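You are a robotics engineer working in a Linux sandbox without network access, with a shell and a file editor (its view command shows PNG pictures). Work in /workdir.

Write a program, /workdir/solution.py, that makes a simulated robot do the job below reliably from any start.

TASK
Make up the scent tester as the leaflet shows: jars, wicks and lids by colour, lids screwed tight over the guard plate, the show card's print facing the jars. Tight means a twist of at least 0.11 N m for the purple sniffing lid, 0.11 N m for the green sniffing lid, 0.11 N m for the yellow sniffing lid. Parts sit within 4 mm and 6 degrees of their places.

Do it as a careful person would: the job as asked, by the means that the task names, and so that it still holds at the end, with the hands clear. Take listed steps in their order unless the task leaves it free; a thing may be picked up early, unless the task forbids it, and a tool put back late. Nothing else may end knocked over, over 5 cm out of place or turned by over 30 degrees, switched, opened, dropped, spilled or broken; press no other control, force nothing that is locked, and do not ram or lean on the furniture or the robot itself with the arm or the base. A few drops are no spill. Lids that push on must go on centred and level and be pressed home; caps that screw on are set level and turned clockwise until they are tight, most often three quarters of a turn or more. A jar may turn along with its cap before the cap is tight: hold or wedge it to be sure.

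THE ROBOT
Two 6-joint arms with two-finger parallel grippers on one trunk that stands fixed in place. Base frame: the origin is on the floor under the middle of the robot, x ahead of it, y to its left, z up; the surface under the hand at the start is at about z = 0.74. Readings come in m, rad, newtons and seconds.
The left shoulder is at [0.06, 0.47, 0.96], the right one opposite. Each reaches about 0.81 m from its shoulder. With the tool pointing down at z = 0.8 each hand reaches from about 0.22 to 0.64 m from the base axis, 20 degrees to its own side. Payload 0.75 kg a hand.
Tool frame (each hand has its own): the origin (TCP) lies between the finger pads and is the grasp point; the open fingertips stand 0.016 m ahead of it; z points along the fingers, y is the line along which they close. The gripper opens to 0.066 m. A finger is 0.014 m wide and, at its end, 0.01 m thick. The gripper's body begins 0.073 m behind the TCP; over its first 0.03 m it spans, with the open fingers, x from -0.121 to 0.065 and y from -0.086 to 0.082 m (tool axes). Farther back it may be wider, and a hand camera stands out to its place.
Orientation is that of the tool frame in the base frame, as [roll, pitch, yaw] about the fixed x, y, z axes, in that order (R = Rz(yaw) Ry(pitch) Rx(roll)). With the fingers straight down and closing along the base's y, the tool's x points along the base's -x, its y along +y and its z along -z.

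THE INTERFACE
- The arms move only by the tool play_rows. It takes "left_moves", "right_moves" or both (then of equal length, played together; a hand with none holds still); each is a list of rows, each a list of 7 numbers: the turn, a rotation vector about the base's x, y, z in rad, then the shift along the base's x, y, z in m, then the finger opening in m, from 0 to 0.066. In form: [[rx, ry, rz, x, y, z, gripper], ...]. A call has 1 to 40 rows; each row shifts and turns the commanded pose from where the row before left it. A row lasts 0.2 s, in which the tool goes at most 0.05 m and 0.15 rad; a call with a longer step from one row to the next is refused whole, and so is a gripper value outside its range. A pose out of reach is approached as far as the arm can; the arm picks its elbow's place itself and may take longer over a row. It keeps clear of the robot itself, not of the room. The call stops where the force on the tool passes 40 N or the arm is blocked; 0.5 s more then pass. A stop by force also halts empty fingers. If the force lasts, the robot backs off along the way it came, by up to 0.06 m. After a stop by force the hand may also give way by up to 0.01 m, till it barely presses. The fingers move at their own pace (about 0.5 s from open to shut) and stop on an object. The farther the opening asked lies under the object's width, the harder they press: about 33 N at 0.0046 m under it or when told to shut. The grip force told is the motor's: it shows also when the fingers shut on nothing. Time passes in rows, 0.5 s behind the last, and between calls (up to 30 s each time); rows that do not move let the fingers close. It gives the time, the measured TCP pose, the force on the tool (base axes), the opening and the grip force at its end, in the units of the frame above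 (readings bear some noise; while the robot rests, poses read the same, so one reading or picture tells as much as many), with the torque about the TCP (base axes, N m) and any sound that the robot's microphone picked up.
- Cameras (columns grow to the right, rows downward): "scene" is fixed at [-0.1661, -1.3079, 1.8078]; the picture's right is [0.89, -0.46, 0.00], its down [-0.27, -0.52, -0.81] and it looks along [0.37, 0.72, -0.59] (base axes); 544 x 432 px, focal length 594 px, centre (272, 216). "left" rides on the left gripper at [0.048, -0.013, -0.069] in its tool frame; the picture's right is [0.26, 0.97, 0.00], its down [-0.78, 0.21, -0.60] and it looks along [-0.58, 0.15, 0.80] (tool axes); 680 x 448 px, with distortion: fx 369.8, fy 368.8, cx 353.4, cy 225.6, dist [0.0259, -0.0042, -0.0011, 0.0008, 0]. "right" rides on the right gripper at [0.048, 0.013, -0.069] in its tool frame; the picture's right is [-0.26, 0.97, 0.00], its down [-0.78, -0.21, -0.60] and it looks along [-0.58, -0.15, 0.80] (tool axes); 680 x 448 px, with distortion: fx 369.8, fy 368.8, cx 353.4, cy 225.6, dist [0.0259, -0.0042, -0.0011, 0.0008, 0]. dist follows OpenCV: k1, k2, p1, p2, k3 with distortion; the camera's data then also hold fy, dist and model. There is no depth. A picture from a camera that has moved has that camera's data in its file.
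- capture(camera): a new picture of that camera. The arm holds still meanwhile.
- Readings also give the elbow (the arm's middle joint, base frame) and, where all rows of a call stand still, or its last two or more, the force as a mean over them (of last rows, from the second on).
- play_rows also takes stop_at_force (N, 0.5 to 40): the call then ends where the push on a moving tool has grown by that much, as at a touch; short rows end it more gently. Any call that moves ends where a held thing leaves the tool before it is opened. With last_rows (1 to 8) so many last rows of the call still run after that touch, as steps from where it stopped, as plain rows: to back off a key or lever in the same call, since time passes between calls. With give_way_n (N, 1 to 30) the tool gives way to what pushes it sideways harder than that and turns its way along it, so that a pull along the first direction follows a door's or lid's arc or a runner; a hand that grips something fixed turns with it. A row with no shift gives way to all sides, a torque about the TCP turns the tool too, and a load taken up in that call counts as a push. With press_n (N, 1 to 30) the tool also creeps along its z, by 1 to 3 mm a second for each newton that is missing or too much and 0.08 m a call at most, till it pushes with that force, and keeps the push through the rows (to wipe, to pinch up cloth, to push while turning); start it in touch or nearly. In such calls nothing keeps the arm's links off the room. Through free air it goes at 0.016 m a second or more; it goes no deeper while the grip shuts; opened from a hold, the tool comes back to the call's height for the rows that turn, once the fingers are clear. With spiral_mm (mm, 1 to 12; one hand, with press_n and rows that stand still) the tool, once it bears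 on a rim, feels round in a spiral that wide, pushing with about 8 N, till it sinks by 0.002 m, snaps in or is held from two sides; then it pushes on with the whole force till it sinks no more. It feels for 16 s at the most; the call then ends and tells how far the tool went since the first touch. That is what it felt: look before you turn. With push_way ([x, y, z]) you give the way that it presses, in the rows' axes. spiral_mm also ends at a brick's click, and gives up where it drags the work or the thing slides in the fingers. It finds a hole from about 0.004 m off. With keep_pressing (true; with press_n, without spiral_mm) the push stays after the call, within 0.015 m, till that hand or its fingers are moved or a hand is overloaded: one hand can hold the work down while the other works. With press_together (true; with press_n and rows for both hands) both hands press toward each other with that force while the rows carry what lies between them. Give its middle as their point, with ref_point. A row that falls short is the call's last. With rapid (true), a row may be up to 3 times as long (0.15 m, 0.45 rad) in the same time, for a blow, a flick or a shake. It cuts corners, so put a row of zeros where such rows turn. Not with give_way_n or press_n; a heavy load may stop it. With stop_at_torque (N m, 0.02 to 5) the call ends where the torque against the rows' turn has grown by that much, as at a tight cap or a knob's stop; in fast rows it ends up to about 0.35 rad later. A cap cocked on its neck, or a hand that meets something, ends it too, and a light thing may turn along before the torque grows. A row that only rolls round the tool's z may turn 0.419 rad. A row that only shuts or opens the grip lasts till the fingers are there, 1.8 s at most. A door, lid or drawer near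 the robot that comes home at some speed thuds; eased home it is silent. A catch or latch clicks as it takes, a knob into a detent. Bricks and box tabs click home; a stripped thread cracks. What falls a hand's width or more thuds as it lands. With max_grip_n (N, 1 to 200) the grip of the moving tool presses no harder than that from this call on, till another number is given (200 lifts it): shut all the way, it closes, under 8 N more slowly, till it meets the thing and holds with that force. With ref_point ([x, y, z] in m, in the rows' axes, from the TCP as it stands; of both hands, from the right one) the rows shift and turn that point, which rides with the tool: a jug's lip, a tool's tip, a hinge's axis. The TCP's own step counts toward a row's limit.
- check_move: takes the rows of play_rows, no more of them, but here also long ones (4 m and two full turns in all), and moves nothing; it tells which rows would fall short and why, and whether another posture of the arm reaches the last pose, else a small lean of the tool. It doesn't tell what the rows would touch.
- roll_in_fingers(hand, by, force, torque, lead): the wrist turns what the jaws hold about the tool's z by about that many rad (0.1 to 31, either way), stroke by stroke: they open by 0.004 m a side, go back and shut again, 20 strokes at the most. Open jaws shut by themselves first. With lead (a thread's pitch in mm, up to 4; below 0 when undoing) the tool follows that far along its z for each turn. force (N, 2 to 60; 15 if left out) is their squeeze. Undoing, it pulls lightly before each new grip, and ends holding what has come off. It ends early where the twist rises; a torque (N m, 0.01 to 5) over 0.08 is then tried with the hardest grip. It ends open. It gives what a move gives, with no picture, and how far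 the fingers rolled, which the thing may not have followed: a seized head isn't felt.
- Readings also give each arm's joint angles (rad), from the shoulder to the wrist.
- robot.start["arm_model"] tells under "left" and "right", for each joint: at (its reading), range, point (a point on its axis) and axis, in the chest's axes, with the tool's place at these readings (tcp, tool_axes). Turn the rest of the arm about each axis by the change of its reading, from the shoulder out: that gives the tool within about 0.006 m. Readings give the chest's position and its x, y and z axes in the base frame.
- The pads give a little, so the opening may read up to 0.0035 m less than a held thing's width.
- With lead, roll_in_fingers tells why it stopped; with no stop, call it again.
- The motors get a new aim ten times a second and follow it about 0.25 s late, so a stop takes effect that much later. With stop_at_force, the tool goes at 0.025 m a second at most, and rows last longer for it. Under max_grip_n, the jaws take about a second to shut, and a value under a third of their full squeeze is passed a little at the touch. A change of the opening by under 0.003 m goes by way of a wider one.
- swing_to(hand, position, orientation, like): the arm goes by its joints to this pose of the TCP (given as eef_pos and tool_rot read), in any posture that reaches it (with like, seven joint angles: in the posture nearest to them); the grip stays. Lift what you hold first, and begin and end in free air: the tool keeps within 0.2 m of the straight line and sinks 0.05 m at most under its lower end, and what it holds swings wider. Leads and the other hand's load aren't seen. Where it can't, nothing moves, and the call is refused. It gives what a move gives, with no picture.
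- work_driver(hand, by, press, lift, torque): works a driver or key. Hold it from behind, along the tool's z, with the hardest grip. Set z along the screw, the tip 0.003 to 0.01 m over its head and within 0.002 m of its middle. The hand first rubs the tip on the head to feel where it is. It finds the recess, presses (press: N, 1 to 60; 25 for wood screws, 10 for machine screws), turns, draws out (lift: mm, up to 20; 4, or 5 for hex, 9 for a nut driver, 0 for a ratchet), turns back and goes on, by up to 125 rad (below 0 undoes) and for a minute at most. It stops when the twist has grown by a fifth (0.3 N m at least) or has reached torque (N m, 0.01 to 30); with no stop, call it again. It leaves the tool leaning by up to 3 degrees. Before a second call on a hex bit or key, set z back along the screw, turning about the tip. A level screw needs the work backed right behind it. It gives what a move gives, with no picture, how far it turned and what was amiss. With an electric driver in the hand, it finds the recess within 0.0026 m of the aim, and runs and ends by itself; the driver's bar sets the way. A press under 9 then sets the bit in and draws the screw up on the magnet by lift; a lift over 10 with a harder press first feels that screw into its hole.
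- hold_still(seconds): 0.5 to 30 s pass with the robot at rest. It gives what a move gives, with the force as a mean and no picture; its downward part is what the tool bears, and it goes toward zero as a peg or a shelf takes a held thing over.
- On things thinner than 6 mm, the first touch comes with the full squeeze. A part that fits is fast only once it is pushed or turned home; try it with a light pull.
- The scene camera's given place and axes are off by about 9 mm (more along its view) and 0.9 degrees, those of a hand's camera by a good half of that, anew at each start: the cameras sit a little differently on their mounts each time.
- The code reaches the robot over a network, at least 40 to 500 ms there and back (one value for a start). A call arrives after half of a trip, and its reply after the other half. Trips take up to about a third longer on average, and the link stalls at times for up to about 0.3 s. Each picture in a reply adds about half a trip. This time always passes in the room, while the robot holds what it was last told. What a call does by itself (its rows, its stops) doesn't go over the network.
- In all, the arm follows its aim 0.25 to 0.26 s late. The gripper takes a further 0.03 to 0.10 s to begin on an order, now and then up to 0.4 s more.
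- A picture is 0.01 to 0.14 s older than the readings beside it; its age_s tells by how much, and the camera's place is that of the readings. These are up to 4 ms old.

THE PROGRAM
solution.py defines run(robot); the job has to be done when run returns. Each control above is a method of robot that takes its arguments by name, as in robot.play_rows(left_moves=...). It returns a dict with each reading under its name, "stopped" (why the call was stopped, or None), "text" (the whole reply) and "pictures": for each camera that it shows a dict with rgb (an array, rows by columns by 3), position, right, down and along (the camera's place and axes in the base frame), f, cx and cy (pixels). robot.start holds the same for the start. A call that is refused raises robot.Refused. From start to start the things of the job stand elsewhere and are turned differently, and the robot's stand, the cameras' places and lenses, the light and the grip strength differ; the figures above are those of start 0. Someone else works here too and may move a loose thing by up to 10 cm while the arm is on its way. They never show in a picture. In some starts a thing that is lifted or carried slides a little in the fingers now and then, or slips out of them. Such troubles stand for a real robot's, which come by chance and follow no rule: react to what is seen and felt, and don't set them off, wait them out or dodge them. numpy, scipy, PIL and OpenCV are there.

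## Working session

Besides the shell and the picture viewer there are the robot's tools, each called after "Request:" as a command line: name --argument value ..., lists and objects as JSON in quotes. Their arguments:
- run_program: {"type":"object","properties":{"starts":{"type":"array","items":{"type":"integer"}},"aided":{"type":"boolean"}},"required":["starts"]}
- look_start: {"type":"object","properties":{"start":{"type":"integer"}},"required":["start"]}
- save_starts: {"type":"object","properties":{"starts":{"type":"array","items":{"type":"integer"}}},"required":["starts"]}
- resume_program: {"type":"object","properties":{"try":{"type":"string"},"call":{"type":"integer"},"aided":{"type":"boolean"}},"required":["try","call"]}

Start 0 reads:
clock: 0.0
left_eef_pos: [0.33, 0.1297, 1.0063]
left_tool_rot: [3.133, -0.007, -3.138]
left_force: [0.2, 0.3, 0.0]
left_moment: [0.04, 0.04, 0.03]
left_opening: 0.0659
left_finger_force: 0.1
left_joint angles: [0.901, 0.271, 0.0, 1.391, 0.0, 1.491, 0.902]
left_elbow: [0.1439, 0.3631, 1.2341]
right_eef_pos: [0.3527, -0.226, 1.0658]
right_tool_rot: [-3.133, -0.009, 3.141]
right_force: [-1.1, 0.7, 0.8]
right_moment: [-0.01, -0.01, 0.0]
right_opening: 0.066
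right_finger_force: 0.0
right_joint angles: [0.695, 0.08, 0.0, 1.452, 0.0, 1.621, 0.695]
right_elbow: [0.1249, -0.4169, 1.253]
chest position: [0.0, -0.0001, 0.9598]
chest axes: [[1.0, 0.0004, 0.0], [-0.0004, 1.0, 0.0], [0.0, 0.0, 1.0]]
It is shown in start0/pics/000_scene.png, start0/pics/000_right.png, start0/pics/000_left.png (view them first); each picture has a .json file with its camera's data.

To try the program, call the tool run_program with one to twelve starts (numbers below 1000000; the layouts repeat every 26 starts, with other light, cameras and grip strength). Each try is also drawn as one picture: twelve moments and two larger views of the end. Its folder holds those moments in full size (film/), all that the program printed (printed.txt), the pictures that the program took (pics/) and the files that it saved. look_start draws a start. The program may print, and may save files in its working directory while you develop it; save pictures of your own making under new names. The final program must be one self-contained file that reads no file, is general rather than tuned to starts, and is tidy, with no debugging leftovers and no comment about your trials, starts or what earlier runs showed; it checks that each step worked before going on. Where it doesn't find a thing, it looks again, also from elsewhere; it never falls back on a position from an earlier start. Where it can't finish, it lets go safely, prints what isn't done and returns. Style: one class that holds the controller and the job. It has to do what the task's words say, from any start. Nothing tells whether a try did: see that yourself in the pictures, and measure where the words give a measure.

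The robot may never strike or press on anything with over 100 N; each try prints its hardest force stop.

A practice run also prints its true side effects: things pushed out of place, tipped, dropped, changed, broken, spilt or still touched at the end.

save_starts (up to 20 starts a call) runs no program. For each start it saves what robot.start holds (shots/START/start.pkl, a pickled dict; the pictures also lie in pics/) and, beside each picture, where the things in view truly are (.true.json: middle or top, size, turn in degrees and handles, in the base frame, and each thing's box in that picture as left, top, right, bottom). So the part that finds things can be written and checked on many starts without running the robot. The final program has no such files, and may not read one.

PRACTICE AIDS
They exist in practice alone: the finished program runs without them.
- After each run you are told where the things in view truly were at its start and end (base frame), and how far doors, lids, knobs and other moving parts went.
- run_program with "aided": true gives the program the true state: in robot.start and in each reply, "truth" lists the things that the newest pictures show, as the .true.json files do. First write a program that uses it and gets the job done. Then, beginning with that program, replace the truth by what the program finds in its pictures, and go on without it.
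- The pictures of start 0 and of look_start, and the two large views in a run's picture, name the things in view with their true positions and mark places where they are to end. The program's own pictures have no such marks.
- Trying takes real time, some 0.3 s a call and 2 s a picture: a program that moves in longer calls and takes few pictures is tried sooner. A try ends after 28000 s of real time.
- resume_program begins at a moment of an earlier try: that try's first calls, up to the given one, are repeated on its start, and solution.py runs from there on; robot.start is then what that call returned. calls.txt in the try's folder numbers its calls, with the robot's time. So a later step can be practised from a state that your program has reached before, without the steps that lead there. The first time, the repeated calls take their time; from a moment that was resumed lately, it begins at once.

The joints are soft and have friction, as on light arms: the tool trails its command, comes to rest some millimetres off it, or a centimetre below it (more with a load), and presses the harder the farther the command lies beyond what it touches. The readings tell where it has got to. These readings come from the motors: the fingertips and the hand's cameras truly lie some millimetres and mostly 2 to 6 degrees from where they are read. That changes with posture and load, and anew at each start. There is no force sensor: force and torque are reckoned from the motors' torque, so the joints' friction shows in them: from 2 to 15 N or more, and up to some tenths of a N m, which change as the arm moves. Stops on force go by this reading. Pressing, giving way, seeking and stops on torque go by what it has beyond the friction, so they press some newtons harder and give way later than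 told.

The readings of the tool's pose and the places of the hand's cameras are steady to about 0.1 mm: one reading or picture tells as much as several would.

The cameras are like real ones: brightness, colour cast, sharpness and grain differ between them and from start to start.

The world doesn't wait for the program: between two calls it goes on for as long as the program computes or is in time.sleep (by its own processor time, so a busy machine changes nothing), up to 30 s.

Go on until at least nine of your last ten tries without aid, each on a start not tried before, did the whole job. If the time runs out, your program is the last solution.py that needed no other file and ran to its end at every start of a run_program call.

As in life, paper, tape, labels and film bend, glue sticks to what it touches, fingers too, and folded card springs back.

```bash
cd /workdir; ls -laR . | head -50; nproc; free -g; python3 -c "import cv2, numpy, scipy; print(cv2.__version__, numpy.__version__, scipy.__version__)"; pip list 2>/dev/null
```

```text
.:
total 16
drwxr-xr-x  4 agent agent 4096 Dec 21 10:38 .
drwxr-xr-x 22 root  root  4096 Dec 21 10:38 ..
drwxr-xr-x  2 agent agent 4096 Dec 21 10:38 pics
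drwxr-xr-x  3 agent agent 4096 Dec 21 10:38 start0

./pics:
total 8
drwxr-xr-x 2 agent agent 4096 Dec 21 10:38 .
drwxr-xr-x 4 agent agent 4096 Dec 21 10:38 ..

./start0:
total 12
drwxr-xr-x 3 agent agent 4096 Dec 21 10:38 .
drwxr-xr-x 4 agent agent 4096 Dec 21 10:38 ..
drwxr-xr-x 2 agent agent 4096 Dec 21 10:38 pics

./start0/pics:
total 1108
drwxr-xr-x 2 agent agent   4096 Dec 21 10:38 .
drwxr-xr-x 3 agent agent   4096 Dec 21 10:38 ..
-rw-r--r-- 1 agent agent    276 Jan  1  1970 000_left.json
-rw-r--r-- 1 agent agent 372608 Jan  1  1970 000_left.png
-rw-r--r-- 1 agent agent    280 Jan  1  1970 000_right.json
-rw-r--r-- 1 agent agent 371929 Jan  1  1970 000_right.png
-rw-r--r-- 1 agent agent    197 Jan  1  1970 000_scene.json
-rw-r--r-- 1 agent agent 366249 Jan  1  1970 000_scene.png
2
               total        used        free      shared  buff/cache   available
Mem:               3           0           3           0           0           3
Swap:              0           0           0
4.12.0 2.3.5 1.16.1
```

View /workdir/start0/pics/000_scene.png

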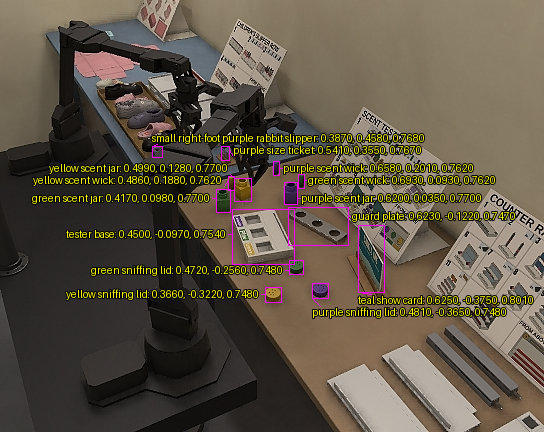

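View /workdir/start0/pics/000_right.png

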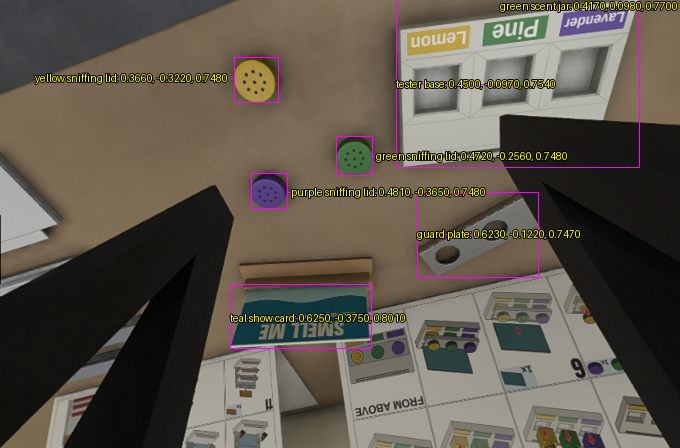

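View /workdir/start0/pics/000_left.png

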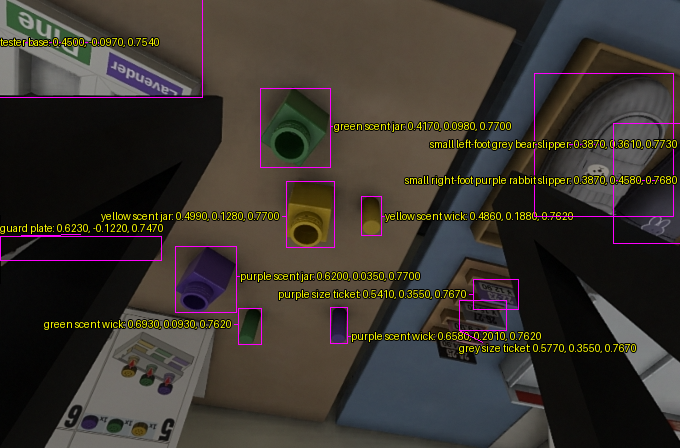

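Request:
save_starts --starts '[0,1,2,3,4,5,6,7,8,9,10,11,12,13,14,15,16,17,18,19]'

```text
shots/0: start.pkl, pics/000_scene.true.json, pics/000_right.true.json, pics/000_left.true.json
shots/1: start.pkl, pics/000_scene.true.json, pics/000_right.true.json, pics/000_left.true.json
shots/2: start.pkl, pics/000_scene.true.json, pics/000_right.true.json, pics/000_left.true.json
shots/3: start.pkl, pics/000_scene.true.json, pics/000_right.true.json, pics/000_left.true.json
shots/4: start.pkl, pics/000_scene.true.json, pics/000_right.true.json, pics/000_left.true.json
shots/5: start.pkl, pics/000_scene.true.json, pics/000_right.true.json, pics/000_left.true.json
shots/6: start.pkl, pics/000_scene.true.json, pics/000_right.true.json, pics/000_left.true.json
shots/7: start.pkl, pics/000_scene.true.json, pics/000_right.true.json, pics/000_left.true.json
shots/8: start.pkl, pics/000_scene.true.json, pics/000_right.true.json, pics/000_left.true.json
shots/9: start.pkl, pics/000_scene.true.json, pics/000_right.true.json, pics/000_left.true.json
shots/10: start.pkl, pics/000_scene.true.json, pics/000_right.true.json, pics/000_left.true.json
shots/11: start.pkl, pics/000_scene.true.json, pics/000_right.true.json, pics/000_left.true.json
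shots/12: start.pkl, pics/000_scene.true.json, pics/000_right.true.json, pics/000_left.true.json
shots/13: start.pkl, pics/000_scene.true.json, pics/000_right.true.json, pics/000_left.true.json
shots/14: start.pkl, pics/000_scene.true.json, pics/000_right.true.json, pics/000_left.true.json
shots/15: start.pkl, pics/000_scene.true.json, pics/000_right.true.json, pics/000_left.true.json
shots/16: start.pkl, pics/000_scene.true.json, pics/000_right.true.json, pics/000_left.true.json
shots/17: start.pkl, pics/000_scene.true.json, pics/000_right.true.json, pics/000_left.true.json
shots/18: start.pkl, pics/000_scene.true.json, pics/000_right.true.json, pics/000_left.true.json
shots/19: start.pkl, pics/000_scene.true.json, pics/000_right.true.json, pics/000_left.true.json
```

```bash
cd /workdir; cat start0/pics/*.json; ls -R shots | head -30; cat shots/0/pics/*scene.true.json
```

```text
{"position": [0.2821, 0.1158, 1.0761], "right": [-0.2586, 0.9659, 0.0111], "down": [0.7796, 0.2019, 0.5928], "along": [0.5704, 0.162, -0.8053], "f": 369.8, "cx": 353.4, "cy": 225.6, "fy": 368.8, "dist": [0.0259, -0.0042, -0.0011, 0.0008, 0], "model": "radial", "age_s": 0.045}{"position": [0.3058, -0.2134, 1.1358], "right": [0.2556, 0.9668, -0.0086], "down": [0.7813, -0.2013, 0.5907], "along": [0.5694, -0.1578, -0.8068], "f": 369.8, "cx": 353.4, "cy": 225.6, "fy": 368.8, "dist": [0.0259, -0.0042, -0.0011, 0.0008, 0], "model": "radial", "age_s": 0.027}{"position": [-0.1661, -1.3079, 1.8078], "right": [0.8865, -0.4627, 0.0], "down": [-0.2714, -0.5199, -0.81], "along": [0.3748, 0.718, -0.5865], "f": 593.5, "cx": 272.0, "cy": 216.0, "age_s": 0.068}shots:
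0
1
10
11
12
13
14
15
16
17
18
19
2
3
4
5
6
7
8
9

shots/0:
pics
start.pkl

shots/0/pics:
000_left.json
000_left.png
000_left.true.json
{"time_s": 0.0, "things": [{"name": "tester base", "centre": [0.45, -0.097, 0.754], "size": [0.198, 0.13, 0.028], "yaw": -103.0, "tilt": 0, "foot_top_z": [0.74, 0.768], "box": [232, 209, 294, 264]}, {"name": "purple scent jar", "centre": [0.62, 0.035, 0.77], "size": [0.04, 0.04, 0.061], "yaw": 151.0, "tilt": 0, "foot_top_z": [0.74, 0.801], "box": [284, 182, 297, 204]}, {"name": "purple scent wick", "centre": [0.658, 0.201, 0.762], "size": [0.019, 0.019, 0.044], "yaw": -153.0, "tilt": 0, "foot_top_z": [0.74, 0.784], "box": [273, 161, 279, 175]}, {"name": "green scent jar", "centre": [0.417, 0.098, 0.77], "size": [0.04, 0.04, 0.061], "yaw": 68.0, "tilt": 0, "foot_top_z": [0.74, 0.801], "box": [216, 189, 230, 212]}, {"name": "green scent wick", "centre": [0.693, 0.093, 0.762], "size": [0.019, 0.019, 0.044], "yaw": -21.0, "tilt": 0, "foot_top_z": [0.74, 0.784], "box": [298, 174, 304, 188]}, {"name": "yellow scent jar", "centre": [0.499, 0.128, 0.77], "size": [0.04, 0.04, 0.061], "yaw": 97.0, "tilt": 0, "foot_top_z": [0.74, 0.801], "box": [234, 178, 251, 201]}, {"name": "yellow scent wick", "centre": [0.486, 0.188, 0.762], "size": [0.019, 0.019, 0.044], "yaw": 163.0, "tilt": 0, "foot_top_z": [0.74, 0.784], "box": [228, 176, 234, 190]}, {"name": "guard plate", "centre": [0.623, -0.122, 0.747], "size": [0.19, 0.049, 0.014], "yaw": -72.0, "tilt": 0, "foot_top_z": [0.74, 0.754], "box": [288, 207, 348, 245]}, {"name": "teal show card", "centre": [0.625, -0.375, 0.801], "size": [0.16, 0.003, 0.11], "yaw": -106.0, "tilt": 1, "foot_top_z": [0.746, 0.856], "box": [358, 225, 384, 292]}, {"name": "purple sniffing lid", "centre": [0.481, -0.365, 0.748],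 "size": [0.039, 0.039, 0.016], "yaw": 87.0, "tilt": 0, "foot_top_z": [0.74, 0.756], "box": [312, 283, 328, 298]}, {"name": "green sniffing lid", "centre": [0.472, -0.256, 0.748], "size": [0.039, 0.039, 0.016], "yaw": 76.0, "tilt": 0, "foot_top_z": [0.74, 0.756], "box": [289, 260, 303, 274]}, {"name": "yellow sniffing lid", "centre": [0.366, -0.322, 0.748], "size": [0.039, 0.039, 0.016], "yaw": 116.0, "tilt": 0, "foot_top_z": [0.74, 0.756], "box": [265, 287, 281, 302]}, {"name": "small left-foot grey bear slipper", "centre": [0.387, 0.361, 0.773], "size": [0.07, 0.172, 0.058], "yaw": -88.0, "tilt": 0, "foot_top_z": [0.744, 0.802]}, {"name": "purple size ticket", "centre": [0.541, 0.355, 0.767], "size": [0.05, 0.003, 0.042], "yaw": -90.0, "tilt": 0, "foot_top_z": [0.746, 0.788], "box": [221, 146, 229, 160]}, {"name": "grey size ticket", "centre": [0.577, 0.355, 0.767], "size": [0.05, 0.003, 0.042], "yaw": -90.0, "tilt": 0, "foot_top_z": [0.746, 0.788]}, {"name": "small right-foot purple rabbit slipper", "centre": [0.387, 0.458, 0.768], "size": [0.064, 0.15, 0.047], "yaw": 85.0, "tilt": 0, "foot_top_z": [0.744, 0.791], "box": [152, 146, 162, 157]}]}
```

Request:
save_starts --starts '[20,21,22,23,24,25]'

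```text
shots/20: start.pkl, pics/000_scene.true.json, pics/000_right.true.json, pics/000_left.true.json
shots/21: start.pkl, pics/000_scene.true.json, pics/000_right.true.json, pics/000_left.true.json
shots/22: start.pkl, pics/000_scene.true.json, pics/000_right.true.json, pics/000_left.true.json
shots/23: start.pkl, pics/000_scene.true.json, pics/000_right.true.json, pics/000_left.true.json
shots/24: start.pkl, pics/000_scene.true.json, pics/000_right.true.json, pics/000_left.true.json
shots/25: start.pkl, pics/000_scene.true.json, pics/000_right.true.json, pics/000_left.true.json
```

```bash
cd /workdir; python3 -c "
import pickle, json
d=pickle.load(open('shots/0/start.pkl','rb'))
for k,v in d.items():
    if k=='pictures':
        for c,p in v.items(): print(c,{a:(b if a!='rgb' else b.shape) for a,b in p.items()})
    else: print(k,':',v)
"
python3 -c "
import cv2
im=cv2.imread('/workdir/shots/0/pics/000_scene.png')
cv2.imwrite('/tmp/a.png',cv2.resize(im,None,fx=2.5,fy=2.5,interpolation=cv2.INTER_CUBIC))
im=cv2.imread('/workdir/shots/0/pics/000_right.png')
cv2.imwrite('/tmp/b.png',cv2.resize(im[::-1,::-1],None,fx=2,fy=2,interpolation=cv2.INTER_CUBIC))
"
```

```text
stopped : None
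text : clock: 0.0
left_eef_pos: [0.33, 0.1297, 1.0063]
left_tool_rot: [3.133, -0.007, -3.138]
left_force: [0.2, 0.3, 0.0]
left_moment: [0.04, 0.04, 0.03]
left_opening: 0.0659
left_finger_force: 0.1
left_joint angles: [0.901, 0.271, 0.0, 1.391, 0.0, 1.491, 0.902]
left_elbow: [0.1439, 0.3631, 1.2341]
right_eef_pos: [0.3527, -0.226, 1.0658]
right_tool_rot: [-3.133, -0.009, 3.141]
right_force: [-1.1, 0.7, 0.8]
right_moment: [-0.01, -0.01, 0.0]
right_opening: 0.066
right_finger_force: 0.0
right_joint angles: [0.695, 0.08, 0.0, 1.452, 0.0, 1.621, 0.695]
right_elbow: [0.1249, -0.4169, 1.253]
chest position: [0.0, -0.0001, 0.9598]
chest axes: [[1.0, 0.0004, 0.0], [-0.0004, 1.0, 0.0], [0.0, 0.0, 1.0]]
clock : 0.0
left_eef_pos : [0.33, 0.1297, 1.0063]
left_tool_rot : [3.133, -0.007, -3.138]
left_force : [0.2, 0.3, 0.0]
left_moment : [0.04, 0.04, 0.03]
left_opening : 0.0659
left_finger_force : 0.1
left_joint angles : [0.901, 0.271, 0.0, 1.391, 0.0, 1.491, 0.902]
left_elbow : [0.1439, 0.3631, 1.2341]
right_eef_pos : [0.3527, -0.226, 1.0658]
right_tool_rot : [-3.133, -0.009, 3.141]
right_force : [-1.1, 0.7, 0.8]
right_moment : [-0.01, -0.01, 0.0]
right_opening : 0.066
right_finger_force : 0.0
right_joint angles : [0.695, 0.08, 0.0, 1.452, 0.0, 1.621, 0.695]
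right_elbow : [0.1249, -0.4169, 1.253]
chest position : [0.0, -0.0001, 0.9598]
chest axes : [[1.0, 0.0004, 0.0], [-0.0004, 1.0, 0.0], [0.0, 0.0, 1.0]]
scene {'position': array([-0.1661, -1.3079,  1.8078]), 'right': array([ 0.8865, -0.4627,  0.    ]), 'down': array([-0.2714, -0.5199, -0.81  ]), 'along': array([ 0.3748,  0.718 , -0.5865]), 'f': 593.5, 'cx': 272.0, 'cy': 216.0, 'age_s': 0.068, 'rgb': (432, 544, 3)}
right {'position': array([ 0.3058, -0.2134,  1.1358]), 'right': array([ 0.2556,  0.9668, -0.0086]), 'down': array([ 0.7813, -0.2013,  0.5907]), 'along': array([ 0.5694, -0.1578, -0.8068]), 'f': 369.8, 'cx': 353.4, 'cy': 225.6, 'fy': 368.8, 'dist': array([ 0.0259, -0.0042, -0.0011,  0.0008,  0.    ]), 'model': 'radial', 'age_s': 0.027, 'rgb': (448, 680, 3)}
left {'position': array([0.2821, 0.1158, 1.0761]), 'right': array([-0.2586,  0.9659,  0.0111]), 'down': array([0.7796, 0.2019, 0.5928]), 'along': array([ 0.5704,  0.162 , -0.8053]), 'f': 369.8, 'cx': 353.4, 'cy': 225.6, 'fy': 368.8, 'dist': array([ 0.0259, -0.0042, -0.0011,  0.0008,  0.    ]), 'model': 'radial', 'age_s': 0.045, 'rgb': (448, 680, 3)}
arm_model : {'left': {'at': [0.90024, 0.27105, 0.0, 1.3905, 0.00017, 1.49103, 0.90181], 'range': [[-3.05433, 3.05433], [-1.81514, 1.22173], [0.0, 0.0], [0.03491, 3.10669], [-3.05433, 3.05433], [-1.8326, 2.19911], [-3.05433, 3.05433]], 'point': [[0.06, 0.47, -0.048], [0.06, 0.47, 0.0], [0.06, 0.47, 0.0], [0.1456, 0.3621, 0.2731], [0.2693, 0.2061, 0.255], [0.3312, 0.128, 0.2459], [0.3305, 0.1289, 0.1412]], 'axis': [[0.0, 0.0, -1.0], [0.7835, 0.6214, 0.0], [0.0, 0.0, 0.0], [0.7835, 0.6214, 0.0], [-0.6189, 0.7803, 0.0906], [0.7835, 0.6214, -0.0002], [0.007, -0.0084, 0.9999]], 'slides': [False, False, False, False, False, False, False], 'tcp': [0.3299, 0.1297, 0.0462], 'tool_axes':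 [[-1.0, -0.0024, 0.0061], [-0.0023, 1.0, 0.0084], [-0.0062, 0.0084, -0.9999]]}, 'right': {'at': [0.69551, 0.08081, 0.0, 1.45159, -0.00017, 1.62159, 0.69447], 'range': [[-3.05433, 3.05433], [-1.81514, 1.22173], [0.0, 0.0], [0.03491, 3.10669], [-3.05433, 3.05433], [-1.8326, 2.19911], [-3.05433, 3.05433]], 'point': [[0.06, -0.47, -0.0481], [0.06, -0.47, 0.0], [0.06, -0.47, 0.0], [0.1242, -0.4164, 0.2942], [0.2776, -0.2884, 0.3019], [0.3543, -0.2244, 0.3057], [0.3533, -0.2252, 0.201]], 'axis': [[0.0, 0.0, 1.0], [-0.6408, 0.7677, 0.0], [0.0, 0.0, 0.0], [-0.6408, 0.7677, 0.0], [0.7672, 0.6403, 0.0384], [-0.6408, 0.7677, -0.0001], [-0.0094, -0.008, -0.9999]], 'slides': [False, False, False, False, False, False, False], 'tcp': [0.3525, -0.226, 0.106], 'tool_axes': [[-1.0, -0.0002, 0.0086], [-0.0002, 1.0, -0.008], [-0.0086, -0.008, -0.9999]]}}
```

View /tmp/a.png

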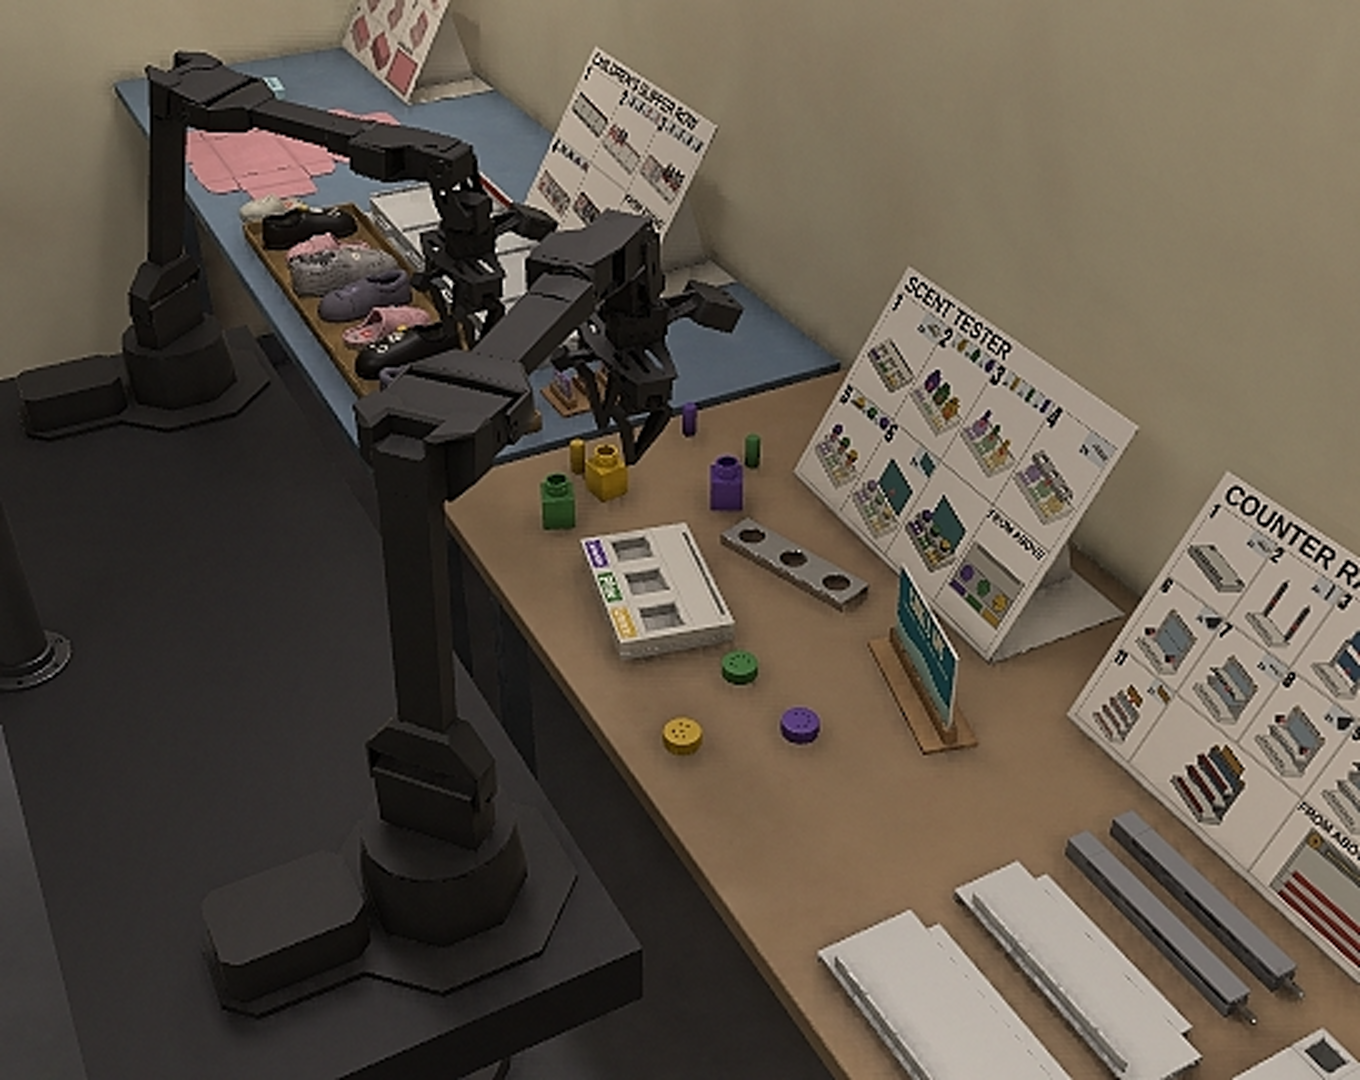

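View /tmp/b.png

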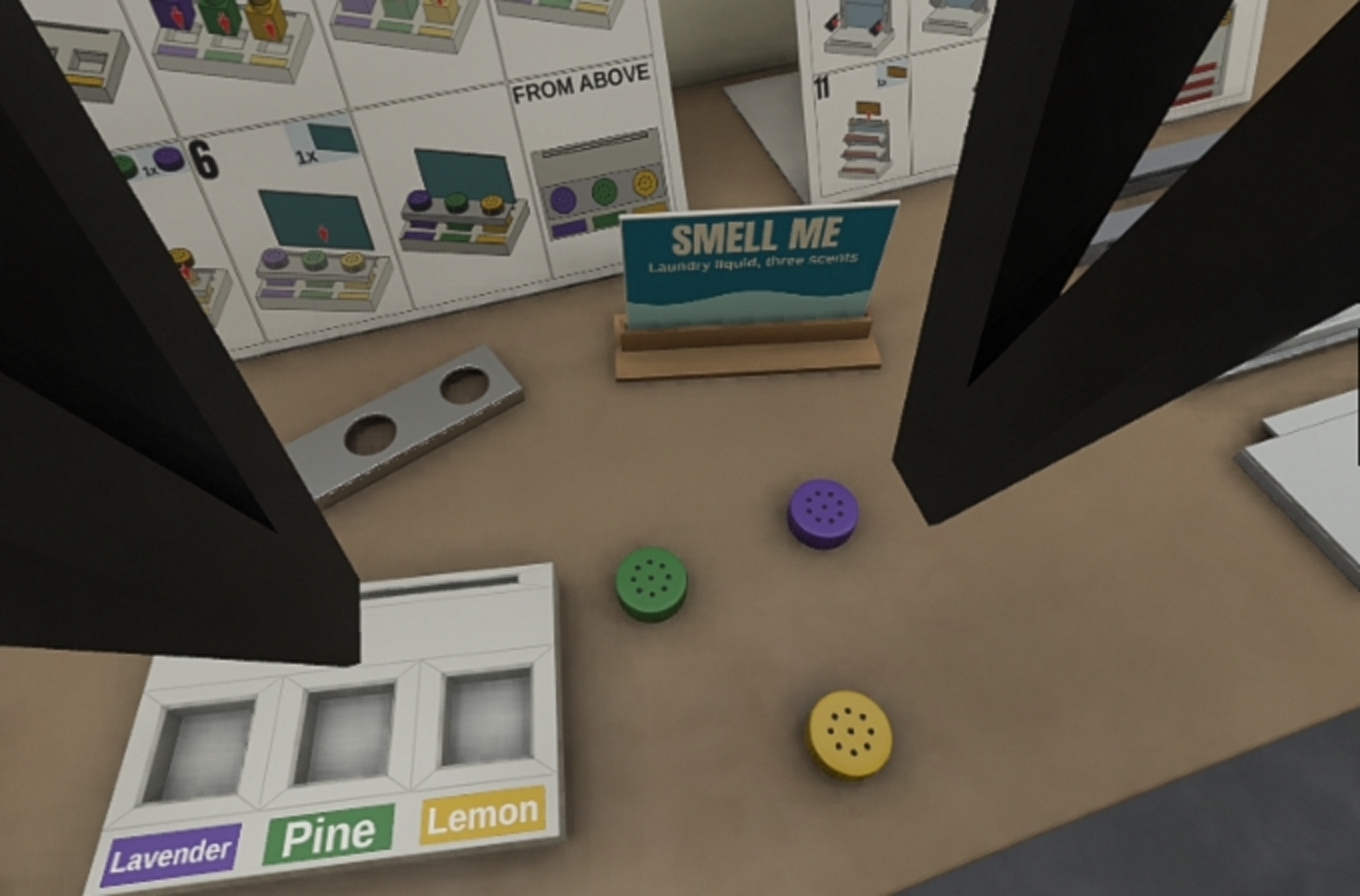

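```bash
cd /workdir; cat > /tmp/m.py <<'E'
import cv2, numpy as np, json
for k in range(0,26,6):
    ims=[cv2.imread(f'/workdir/shots/{s}/pics/000_scene.png') for s in range(k,min(k+6,26))]
    while len(ims)<6: ims.append(np.zeros_like(ims[0]))
    cv2.imwrite(f'/tmp/m{k}.png',np.vstack([np.hstack(ims[:3]),np.hstack(ims[3:])]))
for s in range(26):
    T={}
    for c in ['scene','left','right']:
        for t in json.load(open(f'/workdir/shots/{s}/pics/000_{c}.true.json'))['things']: T[t['name']]=t
    print('--',s)
    for n,t in T.items():
        if any(w in n for w in ['tester','scent','guard','show card','sniff']):
            if s<4 or True: print('  ',n,t['centre'],t['size'],t['yaw'],t['tilt'])
E
python3 /tmp/m.py > /tmp/all.txt; head -70 /tmp/all.txt; grep tester /tmp/all.txt; grep card /tmp/all.txt; grep guard /tmp/all.txt
```

```text
-- 0
   tester base [0.45, -0.097, 0.754] [0.198, 0.13, 0.028] -103.0 0
   purple scent jar [0.62, 0.035, 0.77] [0.04, 0.04, 0.061] 151.0 0
   purple scent wick [0.658, 0.201, 0.762] [0.019, 0.019, 0.044] -153.0 0
   green scent jar [0.417, 0.098, 0.77] [0.04, 0.04, 0.061] 68.0 0
   green scent wick [0.693, 0.093, 0.762] [0.019, 0.019, 0.044] -21.0 0
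   yellow scent jar [0.499, 0.128, 0.77] [0.04, 0.04, 0.061] 97.0 0
   yellow scent wick [0.486, 0.188, 0.762] [0.019, 0.019, 0.044] 163.0 0
   guard plate [0.623, -0.122, 0.747] [0.19, 0.049, 0.014] -72.0 0
   teal show card [0.625, -0.375, 0.801] [0.16, 0.003, 0.11] -106.0 1
   purple sniffing lid [0.481, -0.365, 0.748] [0.039, 0.039, 0.016] 87.0 0
   green sniffing lid [0.472, -0.256, 0.748] [0.039, 0.039, 0.016] 76.0 0
   yellow sniffing lid [0.366, -0.322, 0.748] [0.039, 0.039, 0.016] 116.0 0
-- 1
   tester base [0.417, 0.062, 0.754] [0.198, 0.13, 0.028] -87.0 0
   purple scent jar [0.627, 0.214, 0.77] [0.04, 0.04, 0.061] -129.0 0
   purple scent wick [0.534, 0.261, 0.762] [0.019, 0.019, 0.044] 129.0 0
   green scent jar [0.339, 0.272, 0.77] [0.04, 0.04, 0.061] 177.0 0
   green scent wick [0.535, 0.345, 0.762] [0.019, 0.019, 0.044] 124.0 0
   yellow scent jar [0.471, 0.219, 0.77] [0.04, 0.04, 0.061] -62.0 0
   yellow scent wick [0.412, 0.244, 0.762] [0.019, 0.019, 0.044] 55.0 0
   guard plate [0.607, 0.041, 0.747] [0.19, 0.049, 0.014] -70.0 0
   teal show card [0.601, -0.172, 0.801] [0.16, 0.003, 0.11] -81.0 1
   purple sniffing lid [0.429, -0.255, 0.748] [0.039, 0.039, 0.016] -12.0 0
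   green sniffing lid [0.478, -0.131, 0.748] [0.039, 0.039, 0.016] 36.0 0
   yellow sniffing lid [0.361, -0.145, 0.748] [0.039, 0.039, 0.016] 22.0 0
-- 2
   tester base [0.457, 0.034, 0.754] [0.198, 0.13, 0.028] -83.0 0
   purple scent jar [0.517, 0.242, 0.77] [0.04, 0.04, 0.061] -95.0 0
   purple scent wick [0.419, 0.359, 0.762] [0.019, 0.019, 0.044] 108.0 0
   green scent jar [0.398, 0.303, 0.77] [0.04, 0.04, 0.061] -12.0 0
   green scent wick [0.595, 0.307, 0.762] [0.019, 0.019, 0.044] 28.0 0
   yellow scent jar [0.481, 0.183, 0.77] [0.04, 0.04, 0.061] -177.0 0
   yellow scent wick [0.46, 0.356, 0.762] [0.019, 0.019, 0.044] -68.0 0
   guard plate [0.656, 0.058, 0.747] [0.19, 0.049, 0.014] 95.0 0
   teal show card [0.632, -0.231, 0.801] [0.16, 0.003, 0.11] -111.0 1
   purple sniffing lid [0.418, -0.292, 0.748] [0.039, 0.039, 0.016] 6.0 0
   green sniffing lid [0.46, -0.178, 0.748] [0.039, 0.039, 0.016] 73.0 0
   yellow sniffing lid [0.376, -0.168, 0.748] [0.039, 0.039, 0.016] 112.0 0
-- 3
   tester base [0.435, -0.055, 0.754] [0.198, 0.13, 0.028] 44.0 0
   purple scent jar [0.56, 0.102, 0.77] [0.04, 0.04, 0.061] -172.0 0
   purple scent wick [0.627, 0.119, 0.762] [0.019, 0.019, 0.044] 113.0 0
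   green scent jar [0.457, 0.204, 0.77] [0.04, 0.04, 0.061] -38.0 0
   green scent wick [0.685, 0.121, 0.762] [0.019, 0.019, 0.044] 148.0 0
   yellow scent jar [0.445, 0.121, 0.77] [0.04, 0.04, 0.061] 160.0 0
   yellow scent wick [0.512, 0.181, 0.762] [0.019, 0.019, 0.044] 80.0 0
   guard plate [0.65, -0.077, 0.747] [0.19, 0.049, 0.014] -102.0 0
   teal show card [0.637, -0.31, 0.801] [0.16, 0.003, 0.11] -90.0 1
   purple sniffing lid [0.352, -0.273, 0.748] [0.039, 0.039, 0.016] 137.0 0
   green sniffing lid [0.564, -0.243, 0.748] [0.039, 0.039, 0.016] -38.0 0
   yellow sniffing lid [0.47, -0.256, 0.748] [0.039, 0.039, 0.016] 170.0 0
-- 4
   tester base [0.448, -0.035, 0.754] [0.198, 0.13, 0.028] 85.0 0
   purple scent jar [0.659, 0.216, 0.77] [0.04, 0.04, 0.061] 54.0 0
   purple scent wick [0.591, 0.175, 0.762] [0.019, 0.019, 0.044] -137.0 0
   green scent jar [0.373, 0.125, 0.77] [0.04, 0.04, 0.061] 0.0 0
   green scent wick [0.501, 0.243, 0.762] [0.019, 0.019, 0.044] 113.0 0
   yellow scent jar [0.666, 0.12, 0.77] [0.04, 0.04, 0.061] -14.0 0
   yellow scent wick [0.336, 0.189, 0.762] [0.019, 0.019, 0.044] -122.0 0
   guard plate [0.59, -0.008, 0.747] [0.19, 0.049, 0.014] -86.0 0
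   teal show card [0.659, -0.226, 0.801] [0.16, 0.003, 0.11] -89.0 1
   purple sniffing lid [0.368, -0.308, 0.748] [0.039, 0.039, 0.016] 87.0 0
   green sniffing lid [0.367, -0.196, 0.748] [0.039, 0.039, 0.016] 128.0 0
   yellow sniffing lid [0.525, -0.238, 0.748] [0.039, 0.039, 0.016] -63.0 0
-- 5
   tester base [0.501, -0.092, 0.754] [0.198, 0.13, 0.028] 178.0 0
   purple scent jar [0.673, 0.085, 0.77] [0.04, 0.04, 0.061] 76.0 0
   purple scent wick [0.576, 0.174, 0.762] [0.019, 0.019, 0.044] 62.0 0
   green scent jar [0.452, 0.105, 0.77] [0.04, 0.04, 0.061] -156.0 0
   tester base [0.45, -0.097, 0.754] [0.198, 0.13, 0.028] -103.0 0
   tester base [0.417, 0.062, 0.754] [0.198, 0.13, 0.028] -87.0 0
   tester base [0.457, 0.034, 0.754] [0.198, 0.13, 0.028] -83.0 0
   tester base [0.435, -0.055, 0.754] [0.198, 0.13, 0.028] 44.0 0
   tester base [0.448, -0.035, 0.754] [0.198, 0.13, 0.028] 85.0 0
   tester base [0.501, -0.092, 0.754] [0.198, 0.13, 0.028] 178.0 0
   tester base [0.471, -0.078, 0.754] [0.198, 0.13, 0.028] -92.0 0
   tester base [0.438, -0.029, 0.754] [0.198, 0.13, 0.028] 136.0 0
   tester base [0.465, -0.058, 0.754] [0.198, 0.13, 0.028] -72.0 0
   tester base [0.463, -0.105, 0.754] [0.198, 0.13, 0.028] -87.0 0
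   tester base [0.403, -0.053, 0.754] [0.198, 0.13, 0.028] 63.0 0
   tester base [0.447, -0.051, 0.754] [0.198, 0.13, 0.028] -71.0 0
   tester base [0.48, -0.02, 0.754] [0.198, 0.13, 0.028] -90.0 0
   tester base [0.467, -0.014, 0.754] [0.198, 0.13, 0.028] -88.0 0
   tester base [0.481, -0.157, 0.754] [0.198, 0.13, 0.028] 86.0 0
   tester base [0.389, 0.073, 0.754] [0.198, 0.13, 0.028] -91.0 0
   tester base [0.451, -0.074, 0.754] [0.198, 0.13, 0.028] 161.0 0
   tester base [0.454, -0.048, 0.754] [0.198, 0.13, 0.028] 3.0 0
   tester base [0.481, -0.079, 0.754] [0.198, 0.13, 0.028] 100.0 0
   tester leaflet [0.793, -0.075, 0.873] [0.42, 0.193, 0.265] -86.0 0
   tester base [0.403, -0.055, 0.754] [0.198, 0.13, 0.028] 85.0 0
   tester base [0.471, -0.078, 0.754] [0.198, 0.13, 0.028] -93.0 0
   tester base [0.479, 0.005, 0.754] [0.198, 0.13, 0.028] -94.0 0
   tester base [0.449, -0.147, 0.754] [0.198, 0.13, 0.028] -5.0 0
   tester leaflet [0.79, -0.205, 0.873] [0.42, 0.193, 0.265] -88.0 0
   tester base [0.437, -0.039, 0.754] [0.198, 0.13, 0.028] -94.0 0
   tester base [0.489, -0.106, 0.754] [0.198, 0.13, 0.028] -90.0 0
   tester leaflet [0.776, -0.164, 0.873] [0.42, 0.193, 0.265] -84.0 0
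   tester base [0.444, -0.094, 0.754] [0.198, 0.13, 0.028] -43.0 0
   teal show card [0.625, -0.375, 0.801] [0.16, 0.003, 0.11] -106.0 1
   teal show card [0.601, -0.172, 0.801] [0.16, 0.003, 0.11] -81.0 1
   teal show card [0.632, -0.231, 0.801] [0.16, 0.003, 0.11] -111.0 1
   teal show card [0.637, -0.31, 0.801] [0.16, 0.003, 0.11] -90.0 1
   teal show card [0.659, -0.226, 0.801] [0.16, 0.003, 0.11] -89.0 1
   teal show card [0.687, -0.373, 0.801] [0.16, 0.003, 0.11] -88.0 1
   teal show card [0.575, -0.357, 0.801] [0.16, 0.003, 0.11] -94.0 1
   teal show card [0.617, -0.267, 0.801] [0.16, 0.003, 0.11] -98.0 1
   teal show card [0.638, -0.276, 0.801] [0.16, 0.003, 0.11] -79.0 1
   teal show card [0.626, -0.229, 0.801] [0.16, 0.003, 0.11] -77.0 1
   teal show card [0.59, -0.225, 0.801] [0.16, 0.003, 0.11] -91.0 1
   teal show card [0.571, -0.312, 0.801] [0.16, 0.003, 0.11] -98.0 1
   teal show card [0.588, -0.24, 0.801] [0.16, 0.003, 0.11] -78.0 1
   teal show card [0.564, -0.302, 0.801] [0.16, 0.003, 0.11] -99.0 1
   teal show card [0.64, -0.344, 0.801] [0.16, 0.003, 0.11] -77.0 1
   teal show card [0.577, -0.214, 0.801] [0.16, 0.003, 0.11] -92.0 1
   teal show card [0.576, -0.358, 0.801] [0.16, 0.003, 0.11] -92.0 1
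   teal show card [0.618, -0.23, 0.801] [0.16, 0.003, 0.11] -88.0 1
   teal show card [0.584, -0.332, 0.801] [0.16, 0.003, 0.11] -75.0 1
   teal show card [0.599, -0.295, 0.801] [0.16, 0.003, 0.11] -90.0 1
   teal show card [0.582, -0.401, 0.801] [0.16, 0.003, 0.11] -112.0 1
   teal show card [0.591, -0.279, 0.801] [0.16, 0.003, 0.11] -91.0 1
   teal show card [0.53, -0.394, 0.801] [0.16, 0.003, 0.11] -111.0 1
   teal show card [0.577, -0.262, 0.801] [0.16, 0.003, 0.11] -85.0 1
   teal show card [0.586, -0.345, 0.801] [0.16, 0.003, 0.11] -90.0 1
   teal show card [0.626, -0.344, 0.801] [0.16, 0.003, 0.11] -75.0 1
   guard plate [0.623, -0.122, 0.747] [0.19, 0.049, 0.014] -72.0 0
   guard plate [0.607, 0.041, 0.747] [0.19, 0.049, 0.014] -70.0 0
   guard plate [0.656, 0.058, 0.747] [0.19, 0.049, 0.014] 95.0 0
   guard plate [0.65, -0.077, 0.747] [0.19, 0.049, 0.014] -102.0 0
   guard plate [0.59, -0.008, 0.747] [0.19, 0.049, 0.014] -86.0 0
   guard plate [0.679, -0.161, 0.747] [0.19, 0.049, 0.014] -102.0 0
   guard plate [0.604, -0.007, 0.747] [0.19, 0.049, 0.014] -88.0 0
   guard plate [0.598, 0.017, 0.747] [0.19, 0.049, 0.014] -92.0 0
   guard plate [0.654, -0.056, 0.747] [0.19, 0.049, 0.014] 74.0 0
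   guard plate [0.626, -0.019, 0.747] [0.19, 0.049, 0.014] 100.0 0
   guard plate [0.604, 0.001, 0.747] [0.19, 0.049, 0.014] 79.0 0
   guard plate [0.592, -0.087, 0.747] [0.19, 0.049, 0.014] -96.0 0
   guard plate [0.615, -0.016, 0.747] [0.19, 0.049, 0.014] -80.0 0
   guard plate [0.617, -0.017, 0.747] [0.19, 0.049, 0.014] -82.0 0
   guard plate [0.63, -0.087, 0.747] [0.19, 0.049, 0.014] -82.0 0
   guard plate [0.604, 0.071, 0.747] [0.19, 0.049, 0.014] 108.0 0
   guard plate [0.61, -0.07, 0.747] [0.19, 0.049, 0.014] -88.0 0
   guard plate [0.617, -0.012, 0.747] [0.19, 0.049, 0.014] -87.0 0
   guard plate [0.626, -0.099, 0.747] [0.19, 0.049, 0.014] -84.0 0
   guard plate [0.608, -0.054, 0.747] [0.19, 0.049, 0.014] -92.0 0
   guard plate [0.616, -0.085, 0.747] [0.19, 0.049, 0.014] 104.0 0
   guard plate [0.614, -0.041, 0.747] [0.19, 0.049, 0.014] -86.0 0
   guard plate [0.627, -0.069, 0.747] [0.19, 0.049, 0.014] -82.0 0
   guard plate [0.651, -0.054, 0.747] [0.19, 0.049, 0.014] 70.0 0
   guard plate [0.608, -0.139, 0.747] [0.19, 0.049, 0.014] -87.0 0
   guard plate [0.612, -0.127, 0.747] [0.19, 0.049, 0.014] -97.0 0
```

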